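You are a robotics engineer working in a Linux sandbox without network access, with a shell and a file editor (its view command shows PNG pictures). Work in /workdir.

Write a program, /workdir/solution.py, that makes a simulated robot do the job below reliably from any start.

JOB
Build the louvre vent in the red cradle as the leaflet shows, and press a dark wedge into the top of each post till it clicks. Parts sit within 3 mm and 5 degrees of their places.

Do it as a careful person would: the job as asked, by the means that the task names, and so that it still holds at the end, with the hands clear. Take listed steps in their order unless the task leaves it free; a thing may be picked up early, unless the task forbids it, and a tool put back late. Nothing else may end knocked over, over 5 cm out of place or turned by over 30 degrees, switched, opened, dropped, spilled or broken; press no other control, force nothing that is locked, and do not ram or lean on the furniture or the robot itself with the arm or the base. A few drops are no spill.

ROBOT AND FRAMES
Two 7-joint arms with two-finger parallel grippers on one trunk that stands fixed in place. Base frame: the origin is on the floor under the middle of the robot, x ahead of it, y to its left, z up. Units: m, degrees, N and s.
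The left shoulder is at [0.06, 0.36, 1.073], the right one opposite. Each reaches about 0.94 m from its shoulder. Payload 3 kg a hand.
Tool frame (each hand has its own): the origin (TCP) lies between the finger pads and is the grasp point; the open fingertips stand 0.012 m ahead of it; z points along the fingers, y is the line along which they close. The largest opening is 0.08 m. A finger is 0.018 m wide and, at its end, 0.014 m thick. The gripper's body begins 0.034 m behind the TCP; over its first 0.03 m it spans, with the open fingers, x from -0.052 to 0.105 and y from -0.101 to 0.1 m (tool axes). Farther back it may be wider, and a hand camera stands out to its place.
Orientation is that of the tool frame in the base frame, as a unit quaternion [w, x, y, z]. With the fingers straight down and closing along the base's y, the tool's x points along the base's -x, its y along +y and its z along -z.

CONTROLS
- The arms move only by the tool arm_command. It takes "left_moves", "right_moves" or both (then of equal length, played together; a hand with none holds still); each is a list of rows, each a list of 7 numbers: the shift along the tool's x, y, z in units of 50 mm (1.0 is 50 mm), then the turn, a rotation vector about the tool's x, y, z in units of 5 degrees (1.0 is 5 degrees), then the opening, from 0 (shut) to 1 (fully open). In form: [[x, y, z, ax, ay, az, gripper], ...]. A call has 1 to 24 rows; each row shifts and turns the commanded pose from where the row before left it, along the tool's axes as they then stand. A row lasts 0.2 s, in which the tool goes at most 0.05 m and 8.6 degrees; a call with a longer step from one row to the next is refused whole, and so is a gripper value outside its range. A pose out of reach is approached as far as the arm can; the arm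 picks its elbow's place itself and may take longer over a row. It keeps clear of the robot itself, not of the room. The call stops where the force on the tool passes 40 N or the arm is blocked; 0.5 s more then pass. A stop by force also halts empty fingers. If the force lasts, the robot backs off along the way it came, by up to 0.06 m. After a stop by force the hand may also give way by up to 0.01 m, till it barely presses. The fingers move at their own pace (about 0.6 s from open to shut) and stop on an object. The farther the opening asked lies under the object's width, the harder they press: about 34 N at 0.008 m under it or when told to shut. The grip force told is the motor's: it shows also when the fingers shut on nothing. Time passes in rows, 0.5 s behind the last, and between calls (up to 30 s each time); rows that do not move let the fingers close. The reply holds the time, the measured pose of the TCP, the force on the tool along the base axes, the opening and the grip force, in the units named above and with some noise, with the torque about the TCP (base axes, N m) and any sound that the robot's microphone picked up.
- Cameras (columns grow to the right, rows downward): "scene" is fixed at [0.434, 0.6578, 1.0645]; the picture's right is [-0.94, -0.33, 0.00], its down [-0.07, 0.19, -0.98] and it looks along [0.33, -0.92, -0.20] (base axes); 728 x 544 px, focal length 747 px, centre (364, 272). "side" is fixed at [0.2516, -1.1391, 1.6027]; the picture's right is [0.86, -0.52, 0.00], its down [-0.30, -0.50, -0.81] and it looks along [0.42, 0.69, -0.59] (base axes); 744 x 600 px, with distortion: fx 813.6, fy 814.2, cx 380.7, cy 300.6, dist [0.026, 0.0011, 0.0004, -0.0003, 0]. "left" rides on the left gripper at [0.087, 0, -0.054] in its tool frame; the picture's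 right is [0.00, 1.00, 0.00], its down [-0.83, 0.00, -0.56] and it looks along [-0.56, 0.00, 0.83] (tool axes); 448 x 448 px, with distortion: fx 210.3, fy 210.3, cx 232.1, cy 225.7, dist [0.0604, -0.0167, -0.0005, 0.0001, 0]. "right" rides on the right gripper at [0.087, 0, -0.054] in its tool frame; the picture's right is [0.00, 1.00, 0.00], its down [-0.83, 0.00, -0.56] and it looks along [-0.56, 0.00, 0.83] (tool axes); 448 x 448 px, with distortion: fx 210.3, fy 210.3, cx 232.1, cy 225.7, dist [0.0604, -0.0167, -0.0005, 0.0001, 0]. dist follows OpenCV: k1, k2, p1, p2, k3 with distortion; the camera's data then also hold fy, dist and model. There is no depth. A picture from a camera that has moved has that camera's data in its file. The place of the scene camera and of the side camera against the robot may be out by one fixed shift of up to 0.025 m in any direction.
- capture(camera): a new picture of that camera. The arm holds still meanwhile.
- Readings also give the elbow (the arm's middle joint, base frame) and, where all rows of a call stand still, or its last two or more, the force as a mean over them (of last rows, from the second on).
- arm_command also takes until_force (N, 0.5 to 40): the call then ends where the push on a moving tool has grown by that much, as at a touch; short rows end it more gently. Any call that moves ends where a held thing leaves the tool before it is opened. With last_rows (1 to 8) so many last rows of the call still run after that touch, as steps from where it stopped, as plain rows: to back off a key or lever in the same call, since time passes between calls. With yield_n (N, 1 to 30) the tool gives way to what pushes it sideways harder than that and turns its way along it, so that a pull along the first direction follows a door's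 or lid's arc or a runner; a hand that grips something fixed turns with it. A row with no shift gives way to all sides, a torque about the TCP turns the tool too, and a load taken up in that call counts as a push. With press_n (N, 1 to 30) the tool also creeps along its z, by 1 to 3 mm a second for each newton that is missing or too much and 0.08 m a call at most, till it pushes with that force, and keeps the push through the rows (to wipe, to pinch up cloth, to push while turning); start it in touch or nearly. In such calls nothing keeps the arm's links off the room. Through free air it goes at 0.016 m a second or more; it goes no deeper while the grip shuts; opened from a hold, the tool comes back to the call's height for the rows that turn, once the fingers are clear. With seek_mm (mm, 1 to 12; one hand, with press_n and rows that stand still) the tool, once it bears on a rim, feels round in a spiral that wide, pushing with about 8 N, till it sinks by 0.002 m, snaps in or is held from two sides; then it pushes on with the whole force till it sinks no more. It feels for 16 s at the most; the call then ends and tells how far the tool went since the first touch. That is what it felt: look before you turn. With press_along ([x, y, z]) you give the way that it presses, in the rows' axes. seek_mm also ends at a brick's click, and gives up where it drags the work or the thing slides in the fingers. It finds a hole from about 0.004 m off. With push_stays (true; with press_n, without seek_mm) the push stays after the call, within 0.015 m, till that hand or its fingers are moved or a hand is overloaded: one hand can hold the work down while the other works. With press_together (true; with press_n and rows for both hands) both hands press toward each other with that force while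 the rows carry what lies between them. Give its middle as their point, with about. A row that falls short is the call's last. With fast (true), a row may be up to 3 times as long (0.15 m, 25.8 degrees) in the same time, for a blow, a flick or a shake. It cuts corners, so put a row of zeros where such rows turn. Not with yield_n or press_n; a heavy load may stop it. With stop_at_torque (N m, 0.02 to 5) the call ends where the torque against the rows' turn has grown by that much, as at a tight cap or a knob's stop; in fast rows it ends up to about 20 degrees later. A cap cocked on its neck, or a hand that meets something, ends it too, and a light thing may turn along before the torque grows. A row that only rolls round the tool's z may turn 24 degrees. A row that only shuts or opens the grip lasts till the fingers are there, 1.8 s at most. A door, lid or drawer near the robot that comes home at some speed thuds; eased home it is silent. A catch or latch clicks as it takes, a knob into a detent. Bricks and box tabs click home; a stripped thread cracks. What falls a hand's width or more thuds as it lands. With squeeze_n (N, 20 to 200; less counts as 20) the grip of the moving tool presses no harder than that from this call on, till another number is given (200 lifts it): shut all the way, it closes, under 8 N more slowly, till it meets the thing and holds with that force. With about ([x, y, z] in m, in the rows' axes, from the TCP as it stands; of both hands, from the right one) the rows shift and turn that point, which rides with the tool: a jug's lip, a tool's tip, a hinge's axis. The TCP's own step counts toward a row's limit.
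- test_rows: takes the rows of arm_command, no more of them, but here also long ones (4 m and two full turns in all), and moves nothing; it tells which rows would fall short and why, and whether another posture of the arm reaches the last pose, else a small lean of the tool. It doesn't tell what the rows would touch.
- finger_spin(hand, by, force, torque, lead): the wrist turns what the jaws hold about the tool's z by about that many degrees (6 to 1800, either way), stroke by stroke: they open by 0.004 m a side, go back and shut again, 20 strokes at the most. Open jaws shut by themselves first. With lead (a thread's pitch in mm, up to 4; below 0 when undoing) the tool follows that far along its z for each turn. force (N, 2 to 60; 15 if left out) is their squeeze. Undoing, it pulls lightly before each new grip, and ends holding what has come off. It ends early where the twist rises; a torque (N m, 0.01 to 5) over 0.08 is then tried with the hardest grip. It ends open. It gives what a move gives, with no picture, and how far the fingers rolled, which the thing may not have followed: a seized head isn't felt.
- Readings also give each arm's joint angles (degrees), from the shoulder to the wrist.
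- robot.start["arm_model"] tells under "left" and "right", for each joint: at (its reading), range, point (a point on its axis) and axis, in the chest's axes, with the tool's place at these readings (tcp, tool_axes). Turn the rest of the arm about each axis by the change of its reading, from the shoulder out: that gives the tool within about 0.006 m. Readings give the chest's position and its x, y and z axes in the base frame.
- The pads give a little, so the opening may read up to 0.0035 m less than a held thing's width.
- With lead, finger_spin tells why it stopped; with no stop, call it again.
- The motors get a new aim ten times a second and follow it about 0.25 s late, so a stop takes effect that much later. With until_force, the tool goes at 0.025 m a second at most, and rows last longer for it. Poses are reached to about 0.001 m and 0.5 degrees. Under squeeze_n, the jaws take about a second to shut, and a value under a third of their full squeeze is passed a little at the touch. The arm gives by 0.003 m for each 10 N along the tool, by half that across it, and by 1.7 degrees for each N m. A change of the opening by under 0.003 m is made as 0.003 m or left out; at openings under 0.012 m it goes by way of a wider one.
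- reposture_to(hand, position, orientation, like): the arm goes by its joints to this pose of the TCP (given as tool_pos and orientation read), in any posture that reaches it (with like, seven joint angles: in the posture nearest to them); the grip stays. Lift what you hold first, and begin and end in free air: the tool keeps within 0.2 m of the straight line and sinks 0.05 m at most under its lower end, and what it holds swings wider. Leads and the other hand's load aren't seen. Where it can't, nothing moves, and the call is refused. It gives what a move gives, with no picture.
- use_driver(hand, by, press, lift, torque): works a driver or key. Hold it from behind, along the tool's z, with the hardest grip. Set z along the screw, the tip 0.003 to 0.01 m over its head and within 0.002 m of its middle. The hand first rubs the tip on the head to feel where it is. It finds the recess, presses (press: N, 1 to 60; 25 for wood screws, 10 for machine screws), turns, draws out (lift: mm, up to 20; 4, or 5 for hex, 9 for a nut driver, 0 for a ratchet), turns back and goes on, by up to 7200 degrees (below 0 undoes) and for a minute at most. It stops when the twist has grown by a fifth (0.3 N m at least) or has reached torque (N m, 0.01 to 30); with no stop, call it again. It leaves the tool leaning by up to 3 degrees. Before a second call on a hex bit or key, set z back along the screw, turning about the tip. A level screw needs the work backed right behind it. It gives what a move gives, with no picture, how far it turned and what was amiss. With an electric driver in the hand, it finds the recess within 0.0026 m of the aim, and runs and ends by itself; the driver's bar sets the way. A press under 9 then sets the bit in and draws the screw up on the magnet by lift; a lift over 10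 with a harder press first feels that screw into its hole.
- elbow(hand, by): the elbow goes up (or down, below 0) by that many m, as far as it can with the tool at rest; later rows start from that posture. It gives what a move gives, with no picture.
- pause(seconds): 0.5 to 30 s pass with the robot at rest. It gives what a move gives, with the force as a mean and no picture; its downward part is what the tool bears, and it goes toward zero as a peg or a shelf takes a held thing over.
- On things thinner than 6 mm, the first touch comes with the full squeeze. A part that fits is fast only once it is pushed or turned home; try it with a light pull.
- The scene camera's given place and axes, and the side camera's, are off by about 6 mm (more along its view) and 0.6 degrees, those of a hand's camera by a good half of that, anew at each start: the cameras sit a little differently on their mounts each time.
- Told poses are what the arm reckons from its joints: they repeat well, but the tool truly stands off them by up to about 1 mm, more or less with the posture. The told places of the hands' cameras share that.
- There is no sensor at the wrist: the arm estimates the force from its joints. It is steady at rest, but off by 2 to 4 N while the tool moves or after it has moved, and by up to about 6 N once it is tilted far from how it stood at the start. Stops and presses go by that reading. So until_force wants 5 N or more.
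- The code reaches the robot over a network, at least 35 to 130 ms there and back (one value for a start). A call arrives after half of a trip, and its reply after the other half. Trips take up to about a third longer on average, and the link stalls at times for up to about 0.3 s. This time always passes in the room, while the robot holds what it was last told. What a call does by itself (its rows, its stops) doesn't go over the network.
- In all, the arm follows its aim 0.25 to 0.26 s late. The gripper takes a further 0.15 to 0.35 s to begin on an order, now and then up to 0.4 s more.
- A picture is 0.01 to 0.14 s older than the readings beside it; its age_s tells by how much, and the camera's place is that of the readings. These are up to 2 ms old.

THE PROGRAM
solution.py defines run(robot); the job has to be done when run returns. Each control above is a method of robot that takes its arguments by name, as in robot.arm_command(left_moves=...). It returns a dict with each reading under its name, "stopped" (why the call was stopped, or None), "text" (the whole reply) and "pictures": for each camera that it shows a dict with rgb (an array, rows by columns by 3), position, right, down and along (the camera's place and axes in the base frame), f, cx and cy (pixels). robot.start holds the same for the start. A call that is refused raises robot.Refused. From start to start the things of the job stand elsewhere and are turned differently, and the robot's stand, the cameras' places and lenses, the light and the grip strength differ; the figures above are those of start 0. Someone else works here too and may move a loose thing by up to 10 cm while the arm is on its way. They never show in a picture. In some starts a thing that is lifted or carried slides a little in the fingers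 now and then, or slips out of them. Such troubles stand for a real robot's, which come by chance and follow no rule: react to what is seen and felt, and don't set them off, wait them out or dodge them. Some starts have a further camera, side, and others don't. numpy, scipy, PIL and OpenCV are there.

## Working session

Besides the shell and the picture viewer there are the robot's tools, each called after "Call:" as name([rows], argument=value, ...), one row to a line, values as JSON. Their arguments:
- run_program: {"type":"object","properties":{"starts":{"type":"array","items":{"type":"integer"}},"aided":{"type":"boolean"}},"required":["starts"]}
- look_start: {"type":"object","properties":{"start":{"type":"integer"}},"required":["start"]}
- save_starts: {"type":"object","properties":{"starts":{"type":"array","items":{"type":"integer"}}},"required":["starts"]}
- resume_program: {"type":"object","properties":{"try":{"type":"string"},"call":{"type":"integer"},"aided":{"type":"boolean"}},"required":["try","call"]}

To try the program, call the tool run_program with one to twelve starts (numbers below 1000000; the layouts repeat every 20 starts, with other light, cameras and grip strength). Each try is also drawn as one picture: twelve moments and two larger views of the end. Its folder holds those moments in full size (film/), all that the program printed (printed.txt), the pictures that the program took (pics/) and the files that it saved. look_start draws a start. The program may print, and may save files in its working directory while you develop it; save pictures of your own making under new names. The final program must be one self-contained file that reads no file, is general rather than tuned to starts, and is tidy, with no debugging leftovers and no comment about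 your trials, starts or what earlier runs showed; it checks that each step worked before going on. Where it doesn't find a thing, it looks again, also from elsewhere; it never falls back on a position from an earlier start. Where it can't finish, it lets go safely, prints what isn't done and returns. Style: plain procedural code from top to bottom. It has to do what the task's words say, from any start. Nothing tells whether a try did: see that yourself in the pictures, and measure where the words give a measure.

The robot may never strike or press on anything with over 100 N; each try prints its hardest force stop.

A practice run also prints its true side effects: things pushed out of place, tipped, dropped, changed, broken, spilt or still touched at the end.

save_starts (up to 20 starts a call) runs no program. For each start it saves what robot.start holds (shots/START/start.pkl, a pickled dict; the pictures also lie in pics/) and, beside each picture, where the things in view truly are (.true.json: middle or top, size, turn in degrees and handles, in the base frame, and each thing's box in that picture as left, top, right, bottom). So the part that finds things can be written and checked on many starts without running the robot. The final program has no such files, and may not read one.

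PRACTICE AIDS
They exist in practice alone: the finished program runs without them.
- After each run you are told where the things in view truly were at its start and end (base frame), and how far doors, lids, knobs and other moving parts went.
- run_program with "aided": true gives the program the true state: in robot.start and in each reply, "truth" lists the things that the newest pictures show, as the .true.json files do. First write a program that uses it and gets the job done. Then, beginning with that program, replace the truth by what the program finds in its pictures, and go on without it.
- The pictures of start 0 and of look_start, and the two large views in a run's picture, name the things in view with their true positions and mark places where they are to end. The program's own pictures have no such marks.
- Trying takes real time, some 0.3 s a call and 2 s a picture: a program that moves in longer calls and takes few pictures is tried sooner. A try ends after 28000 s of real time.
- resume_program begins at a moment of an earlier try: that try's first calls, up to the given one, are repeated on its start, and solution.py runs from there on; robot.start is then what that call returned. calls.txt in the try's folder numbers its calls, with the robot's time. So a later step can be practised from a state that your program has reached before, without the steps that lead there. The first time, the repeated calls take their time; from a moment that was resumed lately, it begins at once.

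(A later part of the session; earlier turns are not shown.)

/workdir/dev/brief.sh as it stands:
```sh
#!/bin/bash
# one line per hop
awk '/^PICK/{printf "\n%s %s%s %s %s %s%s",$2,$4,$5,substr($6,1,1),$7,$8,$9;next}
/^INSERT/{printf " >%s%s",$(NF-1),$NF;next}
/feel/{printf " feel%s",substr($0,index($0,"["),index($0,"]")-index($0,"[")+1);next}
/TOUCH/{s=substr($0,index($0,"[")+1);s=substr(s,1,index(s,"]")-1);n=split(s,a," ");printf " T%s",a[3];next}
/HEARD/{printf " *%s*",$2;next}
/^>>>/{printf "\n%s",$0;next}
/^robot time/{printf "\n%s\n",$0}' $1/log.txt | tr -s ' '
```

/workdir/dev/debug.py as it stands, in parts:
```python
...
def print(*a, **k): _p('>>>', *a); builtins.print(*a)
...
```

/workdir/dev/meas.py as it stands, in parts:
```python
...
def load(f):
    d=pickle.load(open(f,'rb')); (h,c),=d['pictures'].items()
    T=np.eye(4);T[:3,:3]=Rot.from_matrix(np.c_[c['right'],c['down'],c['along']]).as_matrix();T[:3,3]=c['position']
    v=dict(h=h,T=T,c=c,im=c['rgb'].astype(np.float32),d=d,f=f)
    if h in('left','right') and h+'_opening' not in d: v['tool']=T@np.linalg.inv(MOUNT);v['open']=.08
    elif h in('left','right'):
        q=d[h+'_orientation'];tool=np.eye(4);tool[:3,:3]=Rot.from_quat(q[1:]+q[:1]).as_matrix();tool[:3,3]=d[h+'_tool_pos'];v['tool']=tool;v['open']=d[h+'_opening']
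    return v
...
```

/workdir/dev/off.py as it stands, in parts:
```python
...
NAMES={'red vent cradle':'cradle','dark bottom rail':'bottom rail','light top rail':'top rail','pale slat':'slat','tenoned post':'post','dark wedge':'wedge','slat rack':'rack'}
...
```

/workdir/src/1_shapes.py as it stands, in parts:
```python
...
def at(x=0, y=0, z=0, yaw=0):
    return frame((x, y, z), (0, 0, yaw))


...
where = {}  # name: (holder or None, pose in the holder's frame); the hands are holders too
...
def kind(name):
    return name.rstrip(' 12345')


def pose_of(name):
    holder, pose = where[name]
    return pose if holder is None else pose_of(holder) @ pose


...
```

Call:
run_program(starts=[37,39,68,30,31,20,24,35,38,45], aided=true)

```text
start 37: the program ran to its end; ended at 573 s after 278 calls; force stops 0; side effects: none; picture: runs/014_start37/film.png
truly, at the start (base frame, m): red vent cradle middle [0.756, -0.121, 0.755], turned 102.0 degrees; dark bottom rail middle [0.814, -0.422, 0.762], turned -18.0 degrees; light top rail middle [0.741, -0.474, 0.759], turned 163.0 degrees; pale slat middle [0.775, 0.292, 0.804], turned -48.0 degrees; pale slat middle [0.772, 0.248, 0.804], turned -48.0 degrees; pale slat middle [0.77, 0.204, 0.804], turned -48.0 degrees; pale slat middle [0.768, 0.16, 0.804], turned -48.0 degrees; pale slat middle [0.765, 0.116, 0.804], turned -48.0 degrees; tenoned post middle [0.587, 0.303, 0.753], turned 26.0 degrees; tenoned post middle [0.685, 0.118, 0.812], turned -93.0 degrees; dark wedge middle [0.691, 0.233, 0.773], turned -93.0 degrees; dark wedge middle [0.689, 0.183, 0.773], turned -93.0 degrees; slat rack middle [0.73, 0.206, 0.754], turned -93.0 degrees; vent rail board middle [0.801, -0.462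, 0.744], turned -108.0 degrees
truly, at the end (base frame, m): red vent cradle middle [0.756, -0.121, 0.755], turned 102.0 degrees; dark bottom rail middle [0.756, -0.121, 0.773], turned 102.0 degrees; light top rail middle [0.756, -0.121, 0.876], turned -78.0 degrees; pale slat middle [0.763, -0.154, 0.825], turned -33.0 degrees; pale slat middle [0.756, -0.121, 0.825], turned -33.0 degrees; pale slat middle [0.77, -0.188, 0.825], turned 147.0 degrees; pale slat middle [0.742, -0.055, 0.825], turned -33.0 degrees; pale slat middle [0.749, -0.088, 0.825], turned -33.0 degrees; tenoned post middle [0.78, -0.232, 0.829], turned 102.0 degrees; tenoned post middle [0.733, -0.011, 0.829], turned -78.0 degrees; dark wedge middle [0.733, -0.011, 0.892], turned -78.0 degrees; dark wedge middle [0.78, -0.232, 0.892], turned -78.0 degrees; orange work shirt middle [0.723, 0.58, 0.751], its own corners (two of the hem, then the upper outer ends) [[0.881, 0.625, 0.748], [0.881, 0.533, 0.75], [0.778, 0.48, 0.75], [0.778, 0.68, 0.75]], the middle of its top edge [0.906, 0.58, 0.742], 29% lying open
The vent is built.

start 39: the program ran to its end; ended at 581 s after 291 calls; force stops 0; side effects: none; picture: runs/014_start39/film.png
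truly, at the start (base frame, m): red vent cradle middle [0.736, -0.228, 0.755], turned 65.0 degrees; dark bottom rail middle [0.779, -0.474, 0.762], turned -5.0 degrees; light top rail middle [0.772, -0.558, 0.759], turned -5.0 degrees; pale slat middle [0.765, 0.201, 0.804], turned -47.0 degrees; pale slat middle [0.764, 0.157, 0.804], turned -47.0 degrees; pale slat middle [0.762, 0.113, 0.804], turned -47.0 degrees; pale slat middle [0.761, 0.069, 0.804], turned -47.0 degrees; pale slat middle [0.759, 0.025, 0.804], turned -47.0 degrees; tenoned post middle [0.685, 0.206, 0.812], turned -92.0 degrees; tenoned post middle [0.679, 0.026, 0.812], turned -92.0 degrees; dark wedge middle [0.683, 0.141, 0.773], turned -92.0 degrees; dark wedge middle [0.681, 0.091, 0.773], turned -92.0 degrees; slat rack middle [0.722, 0.115, 0.754], turned -92.0 degrees; orange work shirt middle [0.723, 0.48, 0.751], its own corners (two of the hem, then the upper outer ends) [[0.88, 0.525, 0.748], [0.881, 0.433, 0.75], [0.778, 0.38, 0.75], [0.778, 0.58, 0.75]], the middle of its top edge [0.906, 0.48, 0.742], 29% lying open
truly, at the end (base frame, m): red vent cradle middle [0.733, -0.228, 0.755], turned 65.0 degrees; dark bottom rail middle [0.733, -0.228, 0.773], turned 65.0 degrees; light top rail middle [0.733, -0.228, 0.876], turned 66.0 degrees; pale slat middle [0.719, -0.259, 0.825], turned -69.0 degrees; pale slat middle [0.733, -0.228, 0.825], turned -69.0 degrees; pale slat middle [0.747, -0.197, 0.825], turned -69.0 degrees; pale slat middle [0.761, -0.166, 0.825], turned 111.0 degrees; pale slat middle [0.705, -0.29, 0.825], turned -69.0 degrees; tenoned post middle [0.78, -0.125, 0.829], turned -115.0 degrees; tenoned post middle [0.686, -0.331, 0.829], turned -115.0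 degrees; dark wedge middle [0.78, -0.125, 0.892], turned -114.0 degrees; dark wedge middle [0.686, -0.331, 0.892], turned -115.0 degrees; orange work shirt middle [0.723, 0.48, 0.751], its own corners (two of the hem, then the upper outer ends) [[0.88, 0.525, 0.748], [0.881, 0.433, 0.75], [0.778, 0.38, 0.75], [0.778, 0.58, 0.75]], the middle of its top edge [0.906, 0.48, 0.742], 29% lying open
the slat has slipped out of the fingers
the wedge has slipped out of the fingers
the wedge has slipped out of the fingers
The vent is built.

start 68: the program ran to its end; ended at 432 s after 222 calls; force stops 0; side effects: none; picture: runs/014_start68/film.png
truly, at the start (base frame, m): red vent cradle middle [0.758, -0.16, 0.755], turned 71.0 degrees; dark bottom rail middle [0.836, -0.406, 0.762], turned 173.0 degrees; light top rail middle [0.882, -0.54, 0.758], turned -2.0 degrees; pale slat middle [0.814, 0.257, 0.804], turned -45.0 degrees; pale slat middle [0.814, 0.213, 0.804], turned -45.0 degrees; pale slat middle [0.813, 0.169, 0.804], turned -45.0 degrees; pale slat middle [0.813, 0.125, 0.804], turned -45.0 degrees; pale slat middle [0.813, 0.081, 0.804], turned -45.0 degrees; tenoned post middle [0.631, 0.137, 0.753], turned -179.0 degrees; tenoned post middle [0.733, 0.079, 0.812], turned -90.0 degrees; dark wedge middle [0.733, 0.194, 0.773], turned -90.0 degrees; dark wedge middle [0.733, 0.144, 0.773], turned -90.0 degrees; slat rack middle [0.773, 0.169, 0.754], turned -90.0 degrees; vent rail board middle [0.808, -0.457, 0.744], turned -87.0 degrees; orange work shirt middle [0.773, 0.53, 0.751], its own corners (two of the hem, then the upper outer ends) [[0.931, 0.575, 0.748], [0.931, 0.483, 0.75], [0.828, 0.43, 0.75], [0.828, 0.63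, 0.75]], the middle of its top edge [0.956, 0.53, 0.742], 29% lying open
truly, at the end (base frame, m): red vent cradle middle [0.758, -0.16, 0.755], turned 71.0 degrees; dark bottom rail middle [0.758, -0.16, 0.773], turned -109.0 degrees; light top rail middle [0.758, -0.16, 0.876], turned 71.0 degrees; pale slat middle [0.736, -0.224, 0.825], turned -64.0 degrees; pale slat middle [0.747, -0.192, 0.825], turned -64.0 degrees; pale slat middle [0.758, -0.16, 0.825], turned -64.0 degrees; pale slat middle [0.78, -0.096, 0.825], turned -64.0 degrees; pale slat middle [0.769, -0.128, 0.825], turned -64.0 degrees; tenoned post middle [0.795, -0.053, 0.829], turned 71.0 degrees; tenoned post middle [0.721, -0.267, 0.829], turned -109.0 degrees; dark wedge middle [0.795, -0.053, 0.892], turned 71.0 degrees; dark wedge middle [0.721, -0.267, 0.892], turned -109.0 degrees
The vent is built.

start 30: the program ran to its end; ended at 562 s after 266 calls; force stops 0; side effects: none; picture: runs/014_start30/film.png
truly, at the start (base frame, m): red vent cradle middle [0.746, -0.191, 0.755], turned 47.0 degrees; dark bottom rail middle [0.747, -0.416, 0.762], turned 173.0 degrees; light top rail middle [0.854, -0.533, 0.759], turned 170.0 degrees; pale slat middle [0.753, 0.265, 0.804], turned -43.0 degrees; pale slat middle [0.754, 0.221, 0.804], turned -43.0 degrees; pale slat middle [0.755, 0.177, 0.804], turned -43.0 degrees; pale slat middle [0.757, 0.133, 0.804], turned -43.0 degrees; pale slat middle [0.758, 0.089, 0.804], turned -43.0 degrees; tenoned post middle [0.655, 0.4, 0.765], turned 82.0 degrees; tenoned post middle [0.678, 0.084, 0.812], turned -88.0 degrees; dark wedge middle [0.675, 0.199, 0.773], turned -88.0 degrees; dark wedge middle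 [0.676, 0.149, 0.773], turned -88.0 degrees; slat rack middle [0.715, 0.175, 0.754], turned -88.0 degrees
truly, at the end (base frame, m): red vent cradle middle [0.746, -0.191, 0.755], turned 47.0 degrees; dark bottom rail middle [0.746, -0.192, 0.773], turned -133.0 degrees; light top rail middle [0.746, -0.192, 0.876], turned -133.0 degrees; pale slat middle [0.723, -0.217, 0.825], turned 92.0 degrees; pale slat middle [0.769, -0.167, 0.825], turned -88.0 degrees; pale slat middle [0.792, -0.142, 0.825], turned 92.0 degrees; pale slat middle [0.746, -0.192, 0.825], turned 92.0 degrees; pale slat middle [0.7, -0.241, 0.825], turned 92.0 degrees; tenoned post middle [0.823, -0.109, 0.829], turned -133.0 degrees; tenoned post middle [0.669, -0.275, 0.829], turned -133.0 degrees; dark wedge middle [0.823, -0.109, 0.892], turned -133.0 degrees; dark wedge middle [0.669, -0.275, 0.892], turned -133.0 degrees; orange work shirt middle [0.723, 0.53, 0.751], its own corners (two of the hem, then the upper outer ends) [[0.881, 0.575, 0.749], [0.881, 0.483, 0.75], [0.778, 0.43, 0.75], [0.778, 0.63, 0.75]], the middle of its top edge [0.906, 0.53, 0.742], 29% lying open
The vent is built.

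start 31: the program ran to its end; ended at 800 s after 344 calls; force stops 0; side effects: none; picture: runs/014_start31/film.png
truly, at the start (base frame, m): red vent cradle middle [0.763, 0.008, 0.755], turned -30.0 degrees; dark bottom rail middle [0.792, -0.269, 0.762], turned 14.0 degrees; light top rail middle [0.776, -0.393, 0.759], turned 11.0 degrees; pale slat middle [0.76, 0.363, 0.804], turned -45.0 degrees; pale slat middle [0.76, 0.319, 0.804], turned -45.0 degrees; pale slat middle [0.76, 0.275, 0.804], turned -45.0 degrees; pale slat middle [0.76, 0.231, 0.804], turned -45.0 degrees; pale slat middle [0.76, 0.187, 0.804], turned -45.0 degrees; tenoned post middle [0.68, 0.365, 0.812], turned -90.0 degrees; tenoned post middle [0.68, 0.185, 0.812], turned -90.0 degrees; dark wedge middle [0.68, 0.3, 0.773], turned -90.0 degrees; dark wedge middle [0.68, 0.25, 0.773], turned -90.0 degrees; vent rail board middle [0.768, -0.351, 0.744], turned -79.0 degrees; slat rack middle [0.72, 0.275, 0.754], turned -90.0 degrees; louvre vent leaflet middle [1.053, -0.083, 0.873], turned -91.0 degrees
truly, at the end (base frame, m): red vent cradle middle [0.763, 0.008, 0.755], turned -30.0 degrees; dark bottom rail middle [0.763, 0.008, 0.773], turned 150.0 degrees; light top rail middle [0.763, 0.008, 0.876], turned -30.0 degrees; pale slat middle [0.822, -0.026, 0.825], turned 15.0 degrees; pale slat middle [0.793, -0.009, 0.825], turned 15.0 degrees; pale slat middle [0.704, 0.042, 0.825], turned -165.0 degrees; pale slat middle [0.734, 0.025, 0.825], turned -165.0 degrees; pale slat middle [0.763, 0.008, 0.825], turned 15.0 degrees; tenoned post middle [0.666, 0.065, 0.829], turned 150.0 degrees; tenoned post middle [0.861, -0.049, 0.829], turned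 -30.0 degrees; dark wedge middle [0.861, -0.049, 0.892], turned -30.0 degrees; dark wedge middle [0.666, 0.065, 0.892], turned -30.0 degrees; slat rack middle [0.719, 0.274, 0.754], turned -90.0 degrees
truly, parts that move: brown spares carton back bottom flap turns from 90 (shut) to 0 (open) degrees: 0 at the start, 0 to 0 on the way, 0 at the end
the cradle is not where it was
the cradle is not where it was
the cradle is not where it was
the cradle is not where it was
the cradle is not where it was
the cradle is not where it was
the cradle is not where it was
the cradle is not where it was
the bottom rail does not go into its seat
The vent is built.

start 20: the program ran to its end; ended at 496 s after 241 calls; force stops 0; side effects: none; picture: runs/014_start20/film.png
truly, at the start (base frame, m): red vent cradle middle [0.732, -0.197, 0.755], turned -159.0 degrees; dark bottom rail middle [0.705, -0.459, 0.76], turned -13.0 degrees; light top rail middle [0.824, -0.595, 0.759], turned -178.0 degrees; pale slat middle [0.78, 0.154, 0.804], turned -41.0 degrees; pale slat middle [0.783, 0.111, 0.804], turned -41.0 degrees; pale slat middle [0.786, 0.067, 0.804], turned -41.0 degrees; pale slat middle [0.789, 0.023, 0.804], turned -41.0 degrees; pale slat middle [0.792, -0.021, 0.804], turned -41.0 degrees; tenoned post middle [0.7, 0.151, 0.812], turned -86.0 degrees; tenoned post middle [0.712, -0.028, 0.812], turned -86.0 degrees; dark wedge middle [0.705, 0.086, 0.773], turned -86.0 degrees; dark wedge middle [0.708, 0.037, 0.773], turned -86.0 degrees; slat rack middle [0.746, 0.064, 0.754], turned -86.0 degrees; orange work shirt middle [0.723, 0.43, 0.751], its own corners (two of the hem, then the upper outer ends) [[0.88, 0.475, 0.748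], [0.881, 0.383, 0.75], [0.778, 0.33, 0.75], [0.778, 0.53, 0.75]], the middle of its top edge [0.906, 0.43, 0.742], 29% lying open
truly, at the end (base frame, m): red vent cradle middle [0.732, -0.197, 0.755], turned -159.0 degrees; dark bottom rail middle [0.732, -0.197, 0.773], turned 21.0 degrees; light top rail middle [0.732, -0.197, 0.876], turned -159.0 degrees; pale slat middle [0.795, -0.173, 0.825], turned -114.0 degrees; pale slat middle [0.732, -0.197, 0.825], turned -114.0 degrees; pale slat middle [0.763, -0.185, 0.825], turned -114.0 degrees; pale slat middle [0.7, -0.209, 0.825], turned -114.0 degrees; pale slat middle [0.668, -0.222, 0.825], turned 66.0 degrees; tenoned post middle [0.626, -0.238, 0.829], turned 21.0 degrees; tenoned post middle [0.837, -0.157, 0.829], turned -159.0 degrees; dark wedge middle [0.626, -0.238, 0.892], turned -159.0 degrees; dark wedge middle [0.837, -0.157, 0.892], turned -159.0 degrees; orange work shirt middle [0.723, 0.43, 0.751], its own corners (two of the hem, then the upper outer ends) [[0.88, 0.475, 0.748], [0.881, 0.383, 0.75], [0.778, 0.33, 0.75], [0.778, 0.53, 0.75]], the middle of its top edge [0.906, 0.43, 0.742], 29% lying open
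truly, parts that move: brown spares carton back bottom flap turns from 90 (shut) to 0 (open) degrees: 0 at the start, 0 to 0 on the way, 0 at the end
the slat has slipped out of the fingers
The vent is built.

start 24: the program ran to its end; ended at 412 s after 202 calls; force stops 0; side effects: none; picture: runs/014_start24/film.png
truly, at the start (base frame, m): red vent cradle middle [0.714, -0.189, 0.755], turned 179.0 degrees; dark bottom rail middle [0.778, -0.429, 0.762], turned -2.0 degrees; light top rail middle [0.72, -0.537, 0.759], turned -175.0 degrees; pale slat middle [0.756, 0.265, 0.804], turned -46.0 degrees; pale slat middle [0.756, 0.221, 0.804], turned -46.0 degrees; pale slat middle [0.755, 0.177, 0.804], turned -46.0 degrees; pale slat middle [0.754, 0.133, 0.804], turned -46.0 degrees; pale slat middle [0.754, 0.089, 0.804], turned -46.0 degrees; tenoned post middle [0.676, 0.268, 0.812], turned -91.0 degrees; tenoned post middle [0.674, 0.088, 0.812], turned -91.0 degrees; dark wedge middle [0.675, 0.203, 0.773], turned -91.0 degrees; dark wedge middle [0.675, 0.153, 0.773], turned -91.0 degrees; slat rack middle [0.715, 0.177, 0.754], turned -91.0 degrees; orange work shirt middle [0.723, 0.53, 0.751], its own corners (two of the hem, then the upper outer ends) [[0.88, 0.576, 0.748], [0.88, 0.484, 0.75], [0.778, 0.43, 0.75], [0.778, 0.631, 0.75]], the middle of its top edge [0.906, 0.53, 0.742], 29% lying open
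truly, at the end (base frame, m): red vent cradle middle [0.714, -0.189, 0.755], turned 179.0 degrees; dark bottom rail middle [0.714, -0.189, 0.773], turned -1.0 degrees; light top rail middle [0.714, -0.189, 0.876], turned 179.0 degrees; pale slat middle [0.748, -0.19, 0.825], turned 44.0 degrees; pale slat middle [0.68, -0.188, 0.825], turned 44.0 degrees; pale slat middle [0.646, -0.188, 0.825], turned 44.0 degrees; pale slat middle [0.782, -0.19, 0.825], turned -136.0 degrees; pale slat middle [0.714, -0.189, 0.825], turned -136.0 degrees; tenoned post middle [0.601, -0.187, 0.829], turned -1.0 degrees; tenoned post middle [0.827, -0.191, 0.829], turned 179.0 degrees; dark wedge middle [0.601, -0.187, 0.892], turned -1.0 degrees; dark wedge middle [0.827, -0.191, 0.892], turned 179.0 degrees; orange work shirt middle [0.723, 0.53, 0.751], its own corners (two of the hem, then the upper outer ends) [[0.88, 0.576, 0.748], [0.88, 0.484, 0.75], [0.778, 0.43, 0.75], [0.778, 0.631, 0.75]], the middle of its top edge [0.906, 0.53, 0.742], 29% lying open
The vent is built.

start 35: the program ran to its end; ended at 889 s after 437 calls; force stops 0; side effects: none; picture: runs/014_start35/film.png
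truly, at the start (base frame, m): red vent cradle middle [0.751, -0.11, 0.755], turned -65.0 degrees; dark bottom rail middle [0.825, -0.338, 0.762], turned -173.0 degrees; light top rail middle [0.891, -0.488, 0.759], turned -168.0 degrees; pale slat middle [0.806, 0.312, 0.804], turned -42.0 degrees; pale slat middle [0.808, 0.268, 0.804], turned -42.0 degrees; pale slat middle [0.81, 0.224, 0.804], turned -42.0 degrees; pale slat middle [0.812, 0.18, 0.804], turned -42.0 degrees; pale slat middle [0.815, 0.136, 0.804], turned -42.0 degrees; tenoned post middle [0.701, 0.439, 0.771], turned -1.0 degrees; tenoned post middle [0.735, 0.13, 0.812], turned -87.0 degrees; dark wedge middle [0.729, 0.245, 0.773], turned -87.0 degrees; dark wedge middle [0.732, 0.195, 0.773], turned -87.0 degrees; slat rack middle [0.77, 0.222, 0.754], turned -87.0 degrees; vent rail board middle [0.802, -0.411, 0.744], turned -90.0 degrees
truly, at the end (base frame, m): red vent cradle middle [0.751, -0.111, 0.755], turned -65.0 degrees; dark bottom rail middle [0.751, -0.11, 0.773], turned 115.0 degrees; light top rail middle [0.751, -0.11, 0.876], turned -65.0 degrees; pale slat middle [0.78, -0.172, 0.825], turned 160.0 degrees; pale slat middle [0.765, -0.141, 0.825], turned 160.0 degrees; pale slat middle [0.751, -0.11, 0.825], turned 160.0 degrees; pale slat middle [0.722, -0.049, 0.825], turned -20.0 degrees; pale slat middle [0.736, -0.08, 0.825], turned 160.0 degrees; tenoned post middle [0.799, -0.213, 0.829], turned 115.0 degrees; tenoned post middle [0.703, -0.008, 0.829], turned -65.0 degrees; dark wedge middle [0.799, -0.213, 0.892], turned 115.0 degrees; dark wedge middle [0.703, -0.008, 0.892], turned -65.0 degrees
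truly, parts that move: brown spares carton back bottom flap turns from 90 (shut) to 0 (open) degrees: 0 at the start, 0 to 0 on the way, 0 at the end
the slat has slipped out of the fingers
the fingers did not get hold of the post
the fingers did not get hold of the post
the fingers did not get hold of the wedge
no arm can bring the wedge to its seat
no arm can bring the wedge to its seat
The vent is built.

start 38: the program ran to its end; ended at 1643 s after 703 calls; force stops 0; side effects: none; picture: runs/014_start38/film.png
truly, at the start (base frame, m): red vent cradle middle [0.837, -0.168, 0.755], turned -49.0 degrees; dark bottom rail middle [0.8, -0.462, 0.762], turned -9.0 degrees; light top rail middle [0.84, -0.585, 0.759], turned 151.0 degrees; pale slat middle [0.81, 0.213, 0.804], turned -45.0 degrees; pale slat middle [0.81, 0.169, 0.804], turned -45.0 degrees; pale slat middle [0.81, 0.125, 0.804], turned -45.0 degrees; pale slat middle [0.81, 0.081, 0.804], turned -45.0 degrees; pale slat middle [0.81, 0.037, 0.804], turned -45.0 degrees; tenoned post middle [0.734, 0.349, 0.764], turned -89.0 degrees; tenoned post middle [0.73, 0.035, 0.812], turned -90.0 degrees; dark wedge middle [0.73, 0.15, 0.773], turned -90.0 degrees; dark wedge middle [0.73, 0.1, 0.773], turned -90.0 degrees; slat rack middle [0.77, 0.125, 0.754], turned -90.0 degrees; orange work shirt middle [0.773, 0.48, 0.75], its own corners (two of the hem, then the upper outer ends) [[0.931, 0.525, 0.749], [0.931, 0.433, 0.75], [0.828, 0.38, 0.75], [0.828, 0.58, 0.75]], the middle of its top edge [0.956, 0.48, 0.742], 29% lying open
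truly, at the end (base frame, m): red vent cradle middle [0.837, -0.168, 0.755], turned -49.0 degrees; dark bottom rail middle [0.837, -0.169, 0.773], turned -49.0 degrees; light top rail middle [0.837, -0.169, 0.876], turned 131.0 degrees; pale slat middle [0.859, -0.194, 0.825], turned -4.0 degrees; pale slat middle [0.815, -0.143, 0.825], turned -4.0 degrees; pale slat middle [0.793, -0.117, 0.825], turned -4.0 degrees; pale slat middle [0.837, -0.169, 0.825], turned -4.0 degrees; pale slat middle [0.881, -0.22, 0.825], turned -4.0 degrees; tenoned post middle [0.911, -0.254, 0.829], turned 131.0 degrees; tenoned post middle [0.764, -0.083, 0.829], turned 131.0 degrees; dark wedge middle [0.729, 0.139, 0.773], turned -90.0 degrees; dark wedge middle [0.65, -0.012, 0.743], turned -49.0 degrees
truly, parts that move: brown spares carton left bottom flap turns from 90 (shut) to 0 (open) degrees: 0 at the start, 0 to 0 on the way, 0 at the end
the slat does not go into its seat
the wedge does not go into its seat
the wedge does not go into its seat
no arm can bring the wedge to its seat
the wedge does not go into its seat
the wedge does not go into its seat
the fingers did not get hold of the wedge
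the wedge is not where it was
no arm can bring the wedge to its seat
the wedge does not go into its seat
no arm can bring the wedge to its seat
the wedge does not go into its seat
Not done, because the wedge does not come to sit: wedge on top rail

start 45: the program ran to its end; ended at 659 s after 335 calls; force stops 0; side effects: none; picture: runs/014_start45/film.png
truly, at the start (base frame, m): red vent cradle middle [0.808, -0.195, 0.755], turned -157.0 degrees; dark bottom rail middle [0.825, -0.395, 0.762], turned 7.0 degrees; light top rail middle [0.782, -0.486, 0.759], turned 7.0 degrees; pale slat middle [0.845, 0.256, 0.804], turned -54.0 degrees; pale slat middle [0.838, 0.213, 0.804], turned -54.0 degrees; pale slat middle [0.83, 0.169, 0.804], turned -54.0 degrees; pale slat middle [0.823, 0.126, 0.804], turned -54.0 degrees; pale slat middle [0.816, 0.082, 0.804], turned -54.0 degrees; tenoned post middle [0.766, 0.271, 0.812], turned -99.0 degrees; tenoned post middle [0.699, -0.009, 0.753], turned 132.0 degrees; dark wedge middle [0.756, 0.207, 0.773], turned -99.0 degrees; dark wedge middle [0.747, 0.158, 0.773], turned -99.0 degrees; vent rail board middle [0.777, -0.444, 0.744], turned -83.0 degrees; slat rack middle [0.791, 0.176, 0.754], turned -99.0 degrees
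truly, at the end (base frame, m): red vent cradle middle [0.808, -0.195, 0.755], turned -157.0 degrees; dark bottom rail middle [0.808, -0.195, 0.773], turned 23.0 degrees; light top rail middle [0.808, -0.195, 0.876], turned 23.0 degrees; pale slat middle [0.839, -0.182, 0.825], turned -112.0 degrees; pale slat middle [0.87, -0.168, 0.825], turned -112.0 degrees; pale slat middle [0.777, -0.209, 0.825], turned -112.0 degrees; pale slat middle [0.808, -0.195, 0.825], turned -112.0 degrees; pale slat middle [0.745, -0.222, 0.825], turned -112.0 degrees; tenoned post middle [0.704, -0.24, 0.829], turned 23.0 degrees; tenoned post middle [0.912, -0.151, 0.829], turned 23.0 degrees; dark wedge middle [0.704, -0.24, 0.892], turned 24.0 degrees; dark wedge middle [0.912, -0.151, 0.892], turned -157.0 degrees
The vent is built.
```

```bash
cd /workdir && awk '/^PICK/{n++} n>=1' runs/014_start31/log.txt | cut -c1-150 | head -48
```

```text
PICK 9 t=27 bottom rail right w44 lean -8 x0 z26 [0.7980 -0.2762 0.7419|1.5 -1.4 -165.2]
    travel 10 left [0.47 0.45 1.08] q [-9.0, -22.8, -3.0, 141.1, -1.2, 61.9, -11.3] est [  0.394  61.95  -12.468]
    follow 11 right err [ 0.1 -0.5  2.1] [-0.2  0.1 -0.2] F [ 1.  -1.5  0.3] o 0.0659 
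    travel 11 right [ 0.798 -0.276  0.903] q [7.6, 40.3, -1.4, 86.6, 1.3, 44.3, -8.9] est [ 0.624 44.294 -8.178]
   look 12 right t=32 faint 27
     fit bottom rail 0.85 (e0.86 c0.67 L1108) d [ 2.2 -8.7  3.4] mm [ 0.3 -0.2 -1.3] deg
     discover bottom rail right 0.86 [0.7927 -0.2686 0.7467|0.5 -0.9 -166.4]
   look 14 right t=35 faint 27
     fit bottom rail 0.93 (e0.94 c0.81 L1347) d [0.8 0.5 2.8] mm [-1.1 -0.8  0.1] deg
    follow 16 right err [0.  0.2 0.3] [ 0.2 -0.1 -0.1] F [1.3 0.  0.9] o 0.0659 
    fingers right 0 -> 0.0437 35.9 [ 1.2 -0.2  1.1]
INSERT 18 t=42 bottom rail ('cradle', 0)
    travel 19 right [0.765 0.006 0.915] q [19.3, 52.5, 11.7, 64.0, -5.8, 57.1, -31.2] est [  0.682  56.939 -35.829]
   look 20 right t=44 faint 34
     fit bottom rail 0.83 (e0.83 c0.68 L1347) d [ 0.   0.4 -0.3] mm [0.1 0.1 0. ] deg
     fit cradle      0.88 (e0.89 c0.73 L1108) d [-3.   1.3 -0.8] mm [-0.   0.  -0.1] deg
     discover cradle right 0.82 [0.7630 0.0088 0.7380|0.0 0.1 -30.1]
    travel 21 right [0.763 0.008 0.816] q [33.5, 63.4, -7.8, 57.7, 0.0, 55.5, 60.2] est [ 0.694 55.706 63.413]
   look 22 right t=51 faint 27
     fit bottom rail 0.82 (e0.83 c0.74 L1365) d [-0.1 -0.6 -0.2] mm [-0.1  0.1  0.1] deg
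     fit cradle      0.38 (e0.97 c0.00 L482) d [-0.  -2.  -0.8] mm [-0.  0.  0.] deg
     discover cradle right 0.04 [0.8603 -0.1180 0.7388|0.0 0.0 -84.4]
>>> the cradle is not where it was
FIND 25 cradle
    travel 26 right [ 0.47 -0.45  1.08] q [14.8, -25.0, -25.2, 140.6, -11.6, 62.7, -3.0] est [  0.395  61.645 -12.631]
    follow 27 left err [1.  1.5 1.4] [ 0.2 -0.1  0.1] F [ 0.2 -0.4  0.9] o 0.08 
    travel 27 left [0.723 0.009 0.949] q [19.0, 45.0, 13.2, 70.1, -10.4, 66.0, 32.8] est [ 0.668 65.37  28.054]
   look 28 left t=63 faint 17
     discover cradle left 0.98 [0.7634 0.0074 0.7378|0.0 0.0 -30.1]
     locate cradle 0.98 None
INSERT 28 t=63 bottom rail ('cradle', 0)
    follow 29 left err [-0.7  0.  -2.2] [-0.1 -0.2  0. ] F [-1.5 -0.3  0.4] o 0.08 
    travel 29 left [0.47 0.45 1.08] q [-8.9, -22.8, -3.3, 141.5, -1.3, 61.0, -11.3] est [  0.392  61.181 -12.54 ]
    travel 30 right [0.763 0.007 0.916] q [30.3, 52.1, -5.9, 63.7, 10.9, 58.2, -38.1] est [  0.682  57.687 -35.735]
   look 31 right t=73 faint 34
     fit bottom rail 0.81 (e0.81 c0.84 L1365) d [0.2 0.2 0.5] mm [ 0.1 -0.1 -0.1] deg
     fit cradle      0.87 (e0.87 c0.74 L1096) d [-0.9  0.9 -0.6] mm [-0.  0. -0.] deg
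     discover cradle right 0.81 [0.7631 0.0085 0.7379|0.0 0.0 -30.1]
    travel 32 right [0.763 0.009 0.816] q [42.5, 66.1, -24.0, 57.1, 17.4, 56.0, 53.2] est [ 0.694 55.037 63.295]
   look 33 right t=79 faint 28
     fit bottom rail 0.84 (e0.85 c0.77 L1345) d [-0.2 -0.5 -0.4] mm [-0.   0.1  0.1] deg
     fit cradle      0.38 (e0.97 c0.00 L479) d [-0.  -2.1 -0.8] mm [-0.  0.  0.] deg
     discover cradle right 0.00 [0.8849 -0.0965 0.7389|0.0 0.0 -84.2]
>>> the cradle is not where it was
FIND 36 cradle
    travel 37 right [ 0.47 -0.45  1.08] q [22.5, -26.7, -32.1, 140.5, -15.6, 63.2, 0.4] est [  0.395  61.312 -12.336]
    travel 38 left [0.723 0.009 0.949] q [19.2, 45.0, 13.0, 70.2, -10.1, 66.0, 32.8] est [ 0.668 65.567 28.226]
   look 39 left t=92 faint 17
```

```bash
cd /workdir && dev/brief.sh runs/014_start38 | cut -c1-200; dev/brief.sh runs/014_start35 | cut -c1-160
```

```text
11 bottomrail r w44 lean-8 >('cradle',0) T14. feel[ -2.2 -3.1 -10.4]
30 slat5 r w40 lean-20 >rail',1) T18.5 feel[ -0.3 0.4 -13.7]
46 slat5 r w6 lean-20 >rail',4) T17.4 feel[ -0.2 -2.1 -14. ]
62 slat1 l w6 lean-36 >rail',0)
78 slat1 r w40 lean-44 >rail',3) T16.1 feel[ -0.8 -1. -13.7]
96 slat4 l w6 lean-12 >('rack',4) T19.5 feel[ 1. 1.4 -1.1] T18.5 feel[ 0.9 -0.2 -0.2] T19.6 feel[-0.8 -2. -0.4]
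>>> the slat does not go into its seat >('rack',4) >('rack',0) T3.5
138 slat4 l w6 lean-36 >rail',0) T15.7 feel[ 0.1 -1.1 -13.2]
154 slat4 r w40 lean-20 >rail',2) T17. feel[ -0.4 -0.8 -13.3]
171 slat2 l w6 lean-36 >rail',0)
187 slat2 r w40 lean-12 >rail',1)
204 slat3 l w6 lean-36 >rail',0)
220 post1 l w44 lean-75
231 post1 r w14 lean-28 >rail',1) T3.5
248 post2 r w44 lean-12 >rail',0) T4.4
263 toprail r w44 lean-8 >rail',0) T24.3 feel[ 0. -0.5 -21.8]
281 wedge2 r w7 lean-28 >rail',0) T13.3 feel[-0.1 -1.7 -2.6] T13.5 feel[-0.7 -3.6 -1.6] T13.2 feel[-0.6 -1.7 -2. ]
>>> the wedge does not go into its seat >rail',0) T13.4 feel[ 0.8 -0.1 -1.5] T12.7 feel[ 1.4 -1.5 -1.8] T15.9 feel[ 1.5 0. -1.6]
>>> the wedge does not go into its seat T12.7
>>> no arm can bring the wedge to its seat
353 wedge2 l w20 lean-90 T8.
366 wedge2 r w20 lean-12
371 wedge2 r w20 lean20 >('rack',1) T20.9 feel[ -2.7 4.6 -12.7] T19.8 feel[ -2.3 3.3 -12.2] >('rack',1) T7.9 feel[ 3.4 0. -0.1] T8. feel[-0.1 3.9 -0.3] T7.6 feel[ 2.4 1. -0.1]
>>> the wedge does not go into its seat >('rack',1) T7.4 feel[-1.3 3.7 -0.1] T20.2 feel[ -4.4 2.8 -11.9] T8.3 feel[ 3.4 0.1 -0.4]
>>> the wedge does not go into its seat >('bench',1) T7.9 T7.8 >('bench',1) T7.3 >('bench',1) T6.7
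471 wedge2 l w20 lean0
>>> the fingers did not get hold of the wedge
485 wedge2 r w7 lean-28
488 wedge2 r w7 lean-28
490 wedge2 l w4 lean-45
>>> the wedge is not where it was
518 wedge2 l w20 lean-90 T6.7
529 wedge2 r w20 lean-28 T12.3
>>> no arm can bring the wedge to its seat
563 wedge2 l w20 lean-90
565 wedge2 l w20 lean90 T4.8
577 wedge2 r w20 lean-28 >('rack',1) >('rack',1) T14.8 feel[-0.6 0.8 -3.7] T14.6 feel[ 0.7 -1.7 -2.3] T14.7 feel[-1.4 6.3 -6.7]
>>> the wedge does not go into its seat
>>> no arm can bring the wedge to its seat
637 wedge2 l w20 lean-90 T8.5
649 wedge2 r w20 lean-28 >('rack',1) >('rack',1) >('rack',1) T14.1 feel[ 0.3 -2.1 -11.1]
672 wedge2 r w7 lean-28 >rail',0) T14.1 feel[ 1.5 2. -2.6] T13.1 feel[ 0.7 -0.6 -2.2] T14.2 feel[-1.5 -1.6 -1.8]
>>> the wedge does not go into its seat
>>> Not done, because the wedge does not come to sit: wedge on top rail T11.3
robot time 1643 real 2561 cpu 244 calls 703

15 bottomrail r w44 lean0 >('cradle',0) T8.8 feel[-0.6 -0.7 -4.7]
34 slat1 l w40 lean0 >rail',4)
50 slat1 r w40 lean0 >rail',0) T14.5 feel[ 0.6 1.5 -13. ]
67 slat2 l w40 lean0 >rail',4) T3.3
83 slat2 r w40 lean0 >rail',1) T21.4 feel[ -0.3 -3.2 -14.8]
100 slat3 l w40 lean0 >rail',4) T2.9
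116 slat3 r w40 lean0 >rail',2) T17.3 feel[ 0.2 2.2 -13.6]
134 slat5 l w40 lean-28 >rail',3)
153 slat4 l w40 lean0
>>> the slat has slipped out of the fingers
165 slat4 l w40 lean0 >rail',4) T3.4
180 post1 l w26 lean-75
192 post1 r w22 lean0 T10.2
>>> the fingers did not get hold of the post
203 post1 r w22 lean0 T10.5
>>> the fingers did not get hold of the post
216 post1 r w14 lean0 >rail',0) T4.4
233 post2 l w44 lean0 >rail',1) T4.1
249 toprail r w44 lean-8 >rail',0) T24.7 feel[ -1.7 -0.4 -21.3]
268 wedge2 l w20 lean0 >rail',1) T4.4 *snap* T18.6
285 wedge1 l w20 lean-12 >('bench',3) T4.1
302 wedge1 r w20 lean0
307 wedge1 r w20 lean0
310 wedge1 r w20 lean0
>>> the fingers did not get hold of the wedge
322 wedge1 r w20 lean-12
324 wedge1 l w20 lean135
329 wedge1 l w20 lean-60 T7.1 T7.8
>>> no arm can bring the wedge to its seat
367 wedge1 l w20 lean-60 T6.8 T10.6
>>> no arm can bring the wedge to its seat
408 wedge1 l w20 lean-90 T7.6
419 wedge1 r w20 lean0 >rail',0) T4.8 *snap* T18.5
>>> The vent is built.
robot time 889 real 1243 cpu 188 calls 437
```

```bash
cd /workdir && cat > dev/err.py <<'E'
# err.py run from to kinds : estimate after each look, less the truth
exec(open('/workdir/dev/off.py').read())
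run=glob.glob('/workdir/runs/*'+sys.argv[1])[-1];a,b=int(sys.argv[2]),int(sys.argv[3]);kinds=sys.argv[4].split(',')
ns=sorted(int(f[-7:-4]) for f in glob.glob(run+'/truth[0-9]*.pkl'))
H={'cradle':.015,'rack':.0143,'bottom rail':.013,'top rail':.01,'slat':.055,'post':.0605,'wedge':.016}
for n,m in zip(ns,ns[1:]):
    if not a<=n<=b: continue
    w0=pickle.load(open(f'{run}/state{n-1:03d}.pkl','rb'))[0];w1=pickle.load(open(f'{run}/state{m-1:03d}.pkl','rb'))[0]
    where.clear();where.update(w1);hand=pickle.load(open(f'{run}/pic{n:03d}.pkl','rb'))[1]
    for k in w0:
        if k in('left','right') or w0[k][0]!=w1[k][0]: where[k]=w0[k]
    T=pickle.load(open(f'{run}/truth{n:03d}.pkl','rb'));out=[]
    for name in where:
        k=kind(name)
        if k not in H or not(k in kinds or name in kinds or where[name][0] in('left','right')): continue
        P=pose_of(name);c=(P@at(z=H[k]))[:3,3];c2=[t for t in T if NAMES.get(t['name'])==k]
        if not c2: continue
        t=min(c2,key=lambda t:norm(c-t['centre']))
        if norm(c-t['centre'])>.04: continue
        tilt=np.degrees(np.arccos(P[2,2]))
        out.append('%s@%s d%s tilt %.0f/%s yaw %.0f'%(name,str(where[name][0])[:3],np.round((c-t['centre'])@at(yaw=t['yaw'])[:3,:3]*1e3,1),tilt,t['tilt'],(np.degrees(np.arctan2(P[1,0],P[0,0]))-t['yaw']+90)%180-90))
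    print(n,hand[0],' | '.join(out))
E
python3 dev/err.py 014_start38 28 120 cradle;  python3 dev/err.py 014_start38 280 345 "top rail"
```

```text
30 r cradle@Non d[ 2.1 -1.9 -1.5] tilt 0/0 yaw -0
32 r cradle@Non d[ 2.1 -1.9 -1.5] tilt 0/0 yaw -0
38 r cradle@Non d[-0.8  0.5 -1.4] tilt 0/0 yaw -1 | slat 5@rig d[0.2 1.5 0.2] tilt 1/1 yaw -0
40 r cradle@Non d[-0.6  0.5 -1.9] tilt 0/0 yaw -1 | slat 5@rig d[0.6 0.4 1. ] tilt 0/0 yaw 0
43 r cradle@Non d[-0.6  0.5 -1.9] tilt 0/0 yaw -1 | slat 5@rig d[0.6 1.  0.1] tilt 1/1 yaw -0
46 r cradle@Non d[-1.2  0.9 -1.3] tilt 0/0 yaw -1
48 r cradle@Non d[ 1.2 -0.1 -1.7] tilt 0/0 yaw -0
54 r cradle@Non d[ 1.4 -0.8 -1.8] tilt 0/0 yaw -0 | slat 5@rig d[ 0.6 -1.2 -1. ] tilt 1/1 yaw 1
56 r cradle@Non d[ 1.4 -0.1 -2. ] tilt 0/0 yaw -0 | slat 5@rig d[ 0.2 -1.2 -2.6] tilt 0/1 yaw -0
59 r cradle@Non d[ 1.4 -0.1 -2. ] tilt 0/0 yaw -0 | slat 5@rig d[ 0.8 -1.1 -1.5] tilt 1/1 yaw -1
62 r cradle@Non d[ 2.8 -0.  -2.2] tilt 0/0 yaw -0
65 l cradle@Non d[ 2.8 -0.  -2.2] tilt 0/0 yaw -0
71 l cradle@Non d[ 2.2  0.2 -1.7] tilt 0/0 yaw -0 | slat 1@lef d[ 0.4 -0.9 -2.2] tilt 0/1 yaw 0
73 l cradle@Non d[ 1.8  0.2 -1.6] tilt 0/0 yaw -0 | slat 1@lef d[-0.1 -1.1 -2.3] tilt 0/0 yaw 0
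75 l cradle@Non d[ 1.8  0.2 -1.6] tilt 0/0 yaw -0 | slat 1@lef d[-0.1 -0.8 -1.7] tilt 0/0 yaw 1
78 l cradle@Non d[ 2.1  0.2 -1.2] tilt 0/0 yaw -0
81 r cradle@Non d[-0.4  1.1 -1. ] tilt 1/0 yaw -0
87 r cradle@Non d[-1.2  1.  -1.3] tilt 0/0 yaw -0 | slat 1@rig d[ 0.4  1.2 -0.3] tilt 1/0 yaw -0
89 r cradle@Non d[-0.5  0.9 -0.4] tilt 0/0 yaw -0 | slat 1@rig d[ 0.2  1.2 -0.7] tilt 1/0 yaw -0
92 r cradle@Non d[-0.5  0.9 -0.4] tilt 0/0 yaw -0 | slat 1@rig d[ 0.1  0.7 -0.8] tilt 0/0 yaw -1
96 r cradle@Non d[-0.5  0.7 -0.7] tilt 0/0 yaw -1
99 l cradle@Non d[-0.5  0.7 -0.7] tilt 0/0 yaw -1
105 l cradle@Non d[-0.5  0.7 -0.7] tilt 0/0 yaw -1 | slat 4@lef d[-2.7 -0.2 -2. ] tilt 3/1 yaw 0
107 l cradle@Non d[-0.5  0.7 -0.7] tilt 0/0 yaw -1 | slat 4@lef d[-1.4 -0.5 -4.2] tilt 0/2 yaw 0
110 l cradle@Non d[-0.5  0.7 -0.7] tilt 0/0 yaw -1 | slat 4@lef d[-4.5 -0.4 -4.9] tilt 1/6 yaw 1
113 l cradle@Non d[-0.5  0.7 -0.7] tilt 0/0 yaw -1 | slat 4@lef d[-4.4 -0.9 -5. ] tilt 1/6 yaw 1
116 l cradle@Non d[-0.5  0.7 -0.7] tilt 0/0 yaw -1 | slat 4@lef d[-5.5 -0.7 -2.7] tilt 0/7 yaw 1
119 l cradle@Non d[-0.5  0.7 -0.7] tilt 0/0 yaw -1 | slat 4@lef d[-5.  -0.3 -3.7] tilt 0/7 yaw 1
281 r top rail@bot d[-2.   1.7 -1.5] tilt 0/0 yaw -0
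283 r top rail@bot d[-2.   1.7 -1.5] tilt 0/0 yaw -0
285 r top rail@bot d[-2.   1.7 -1.5] tilt 0/0 yaw -0
291 r wedge 2@rig d[0.7 0.4 0.1] tilt 2/2 yaw 0 | top rail@bot d[-1.  -1.3 -0.6] tilt 0/0 yaw -0
292 r wedge 2@rig d[ 1.3 -0.4  0.1] tilt 3/1 yaw -0 | top rail@bot d[-1.2 -1.2 -0.7] tilt 0/0 yaw -0
297 r wedge 2@rig d[ 1.6 -2.3  0.2] tilt 2/9 yaw -1 | top rail@bot d[-0.4 -1.8 -0.5] tilt 0/0 yaw -0
302 r wedge 2@rig d[ 0.7 -3.3 -0.2] tilt 1/13 yaw -2 | top rail@bot d[-0.3 -1.7 -0.8] tilt 0/0 yaw -0
309 r wedge 2@rig d[ 0.7 -4.6  1.1] tilt 1/18 yaw -1 | top rail@bot d[-0.6 -1.8 -0.4] tilt 0/0 yaw -0
310 r wedge 2@rig d[ 0.8 -4.5  1.1] tilt 1/18 yaw -1 | top rail@bot d[-0.5 -1.8 -0.4] tilt 0/0 yaw -0
315 r wedge 2@rig d[ 1.1 -6.1  0.6] tilt 1/20 yaw -2 | top rail@bot d[-1.2 -1.1 -0.4] tilt 0/0 yaw -0
320 r wedge 2@rig d[ 0.4 -6.6 -0.6] tilt 1/25 yaw -2 | top rail@bot d[-0.3 -1.8 -0.5] tilt 0/0 yaw -0
335 r top rail@bot d[-1.3 -0.9 -1. ] tilt 0/0 yaw -0
337 r top rail@bot d[-0.8 -0.6 -0.9] tilt 0/0 yaw -0
340 l top rail@bot d[-1.7 -1.9 -0.7] tilt 0/0 yaw -0
342 l top rail@bot d[-1.7 -1.9 -0.7] tilt 0/0 yaw -0
345 r top rail@bot d[-0.3 -1.  -1.3] tilt 0/0 yaw -0
```

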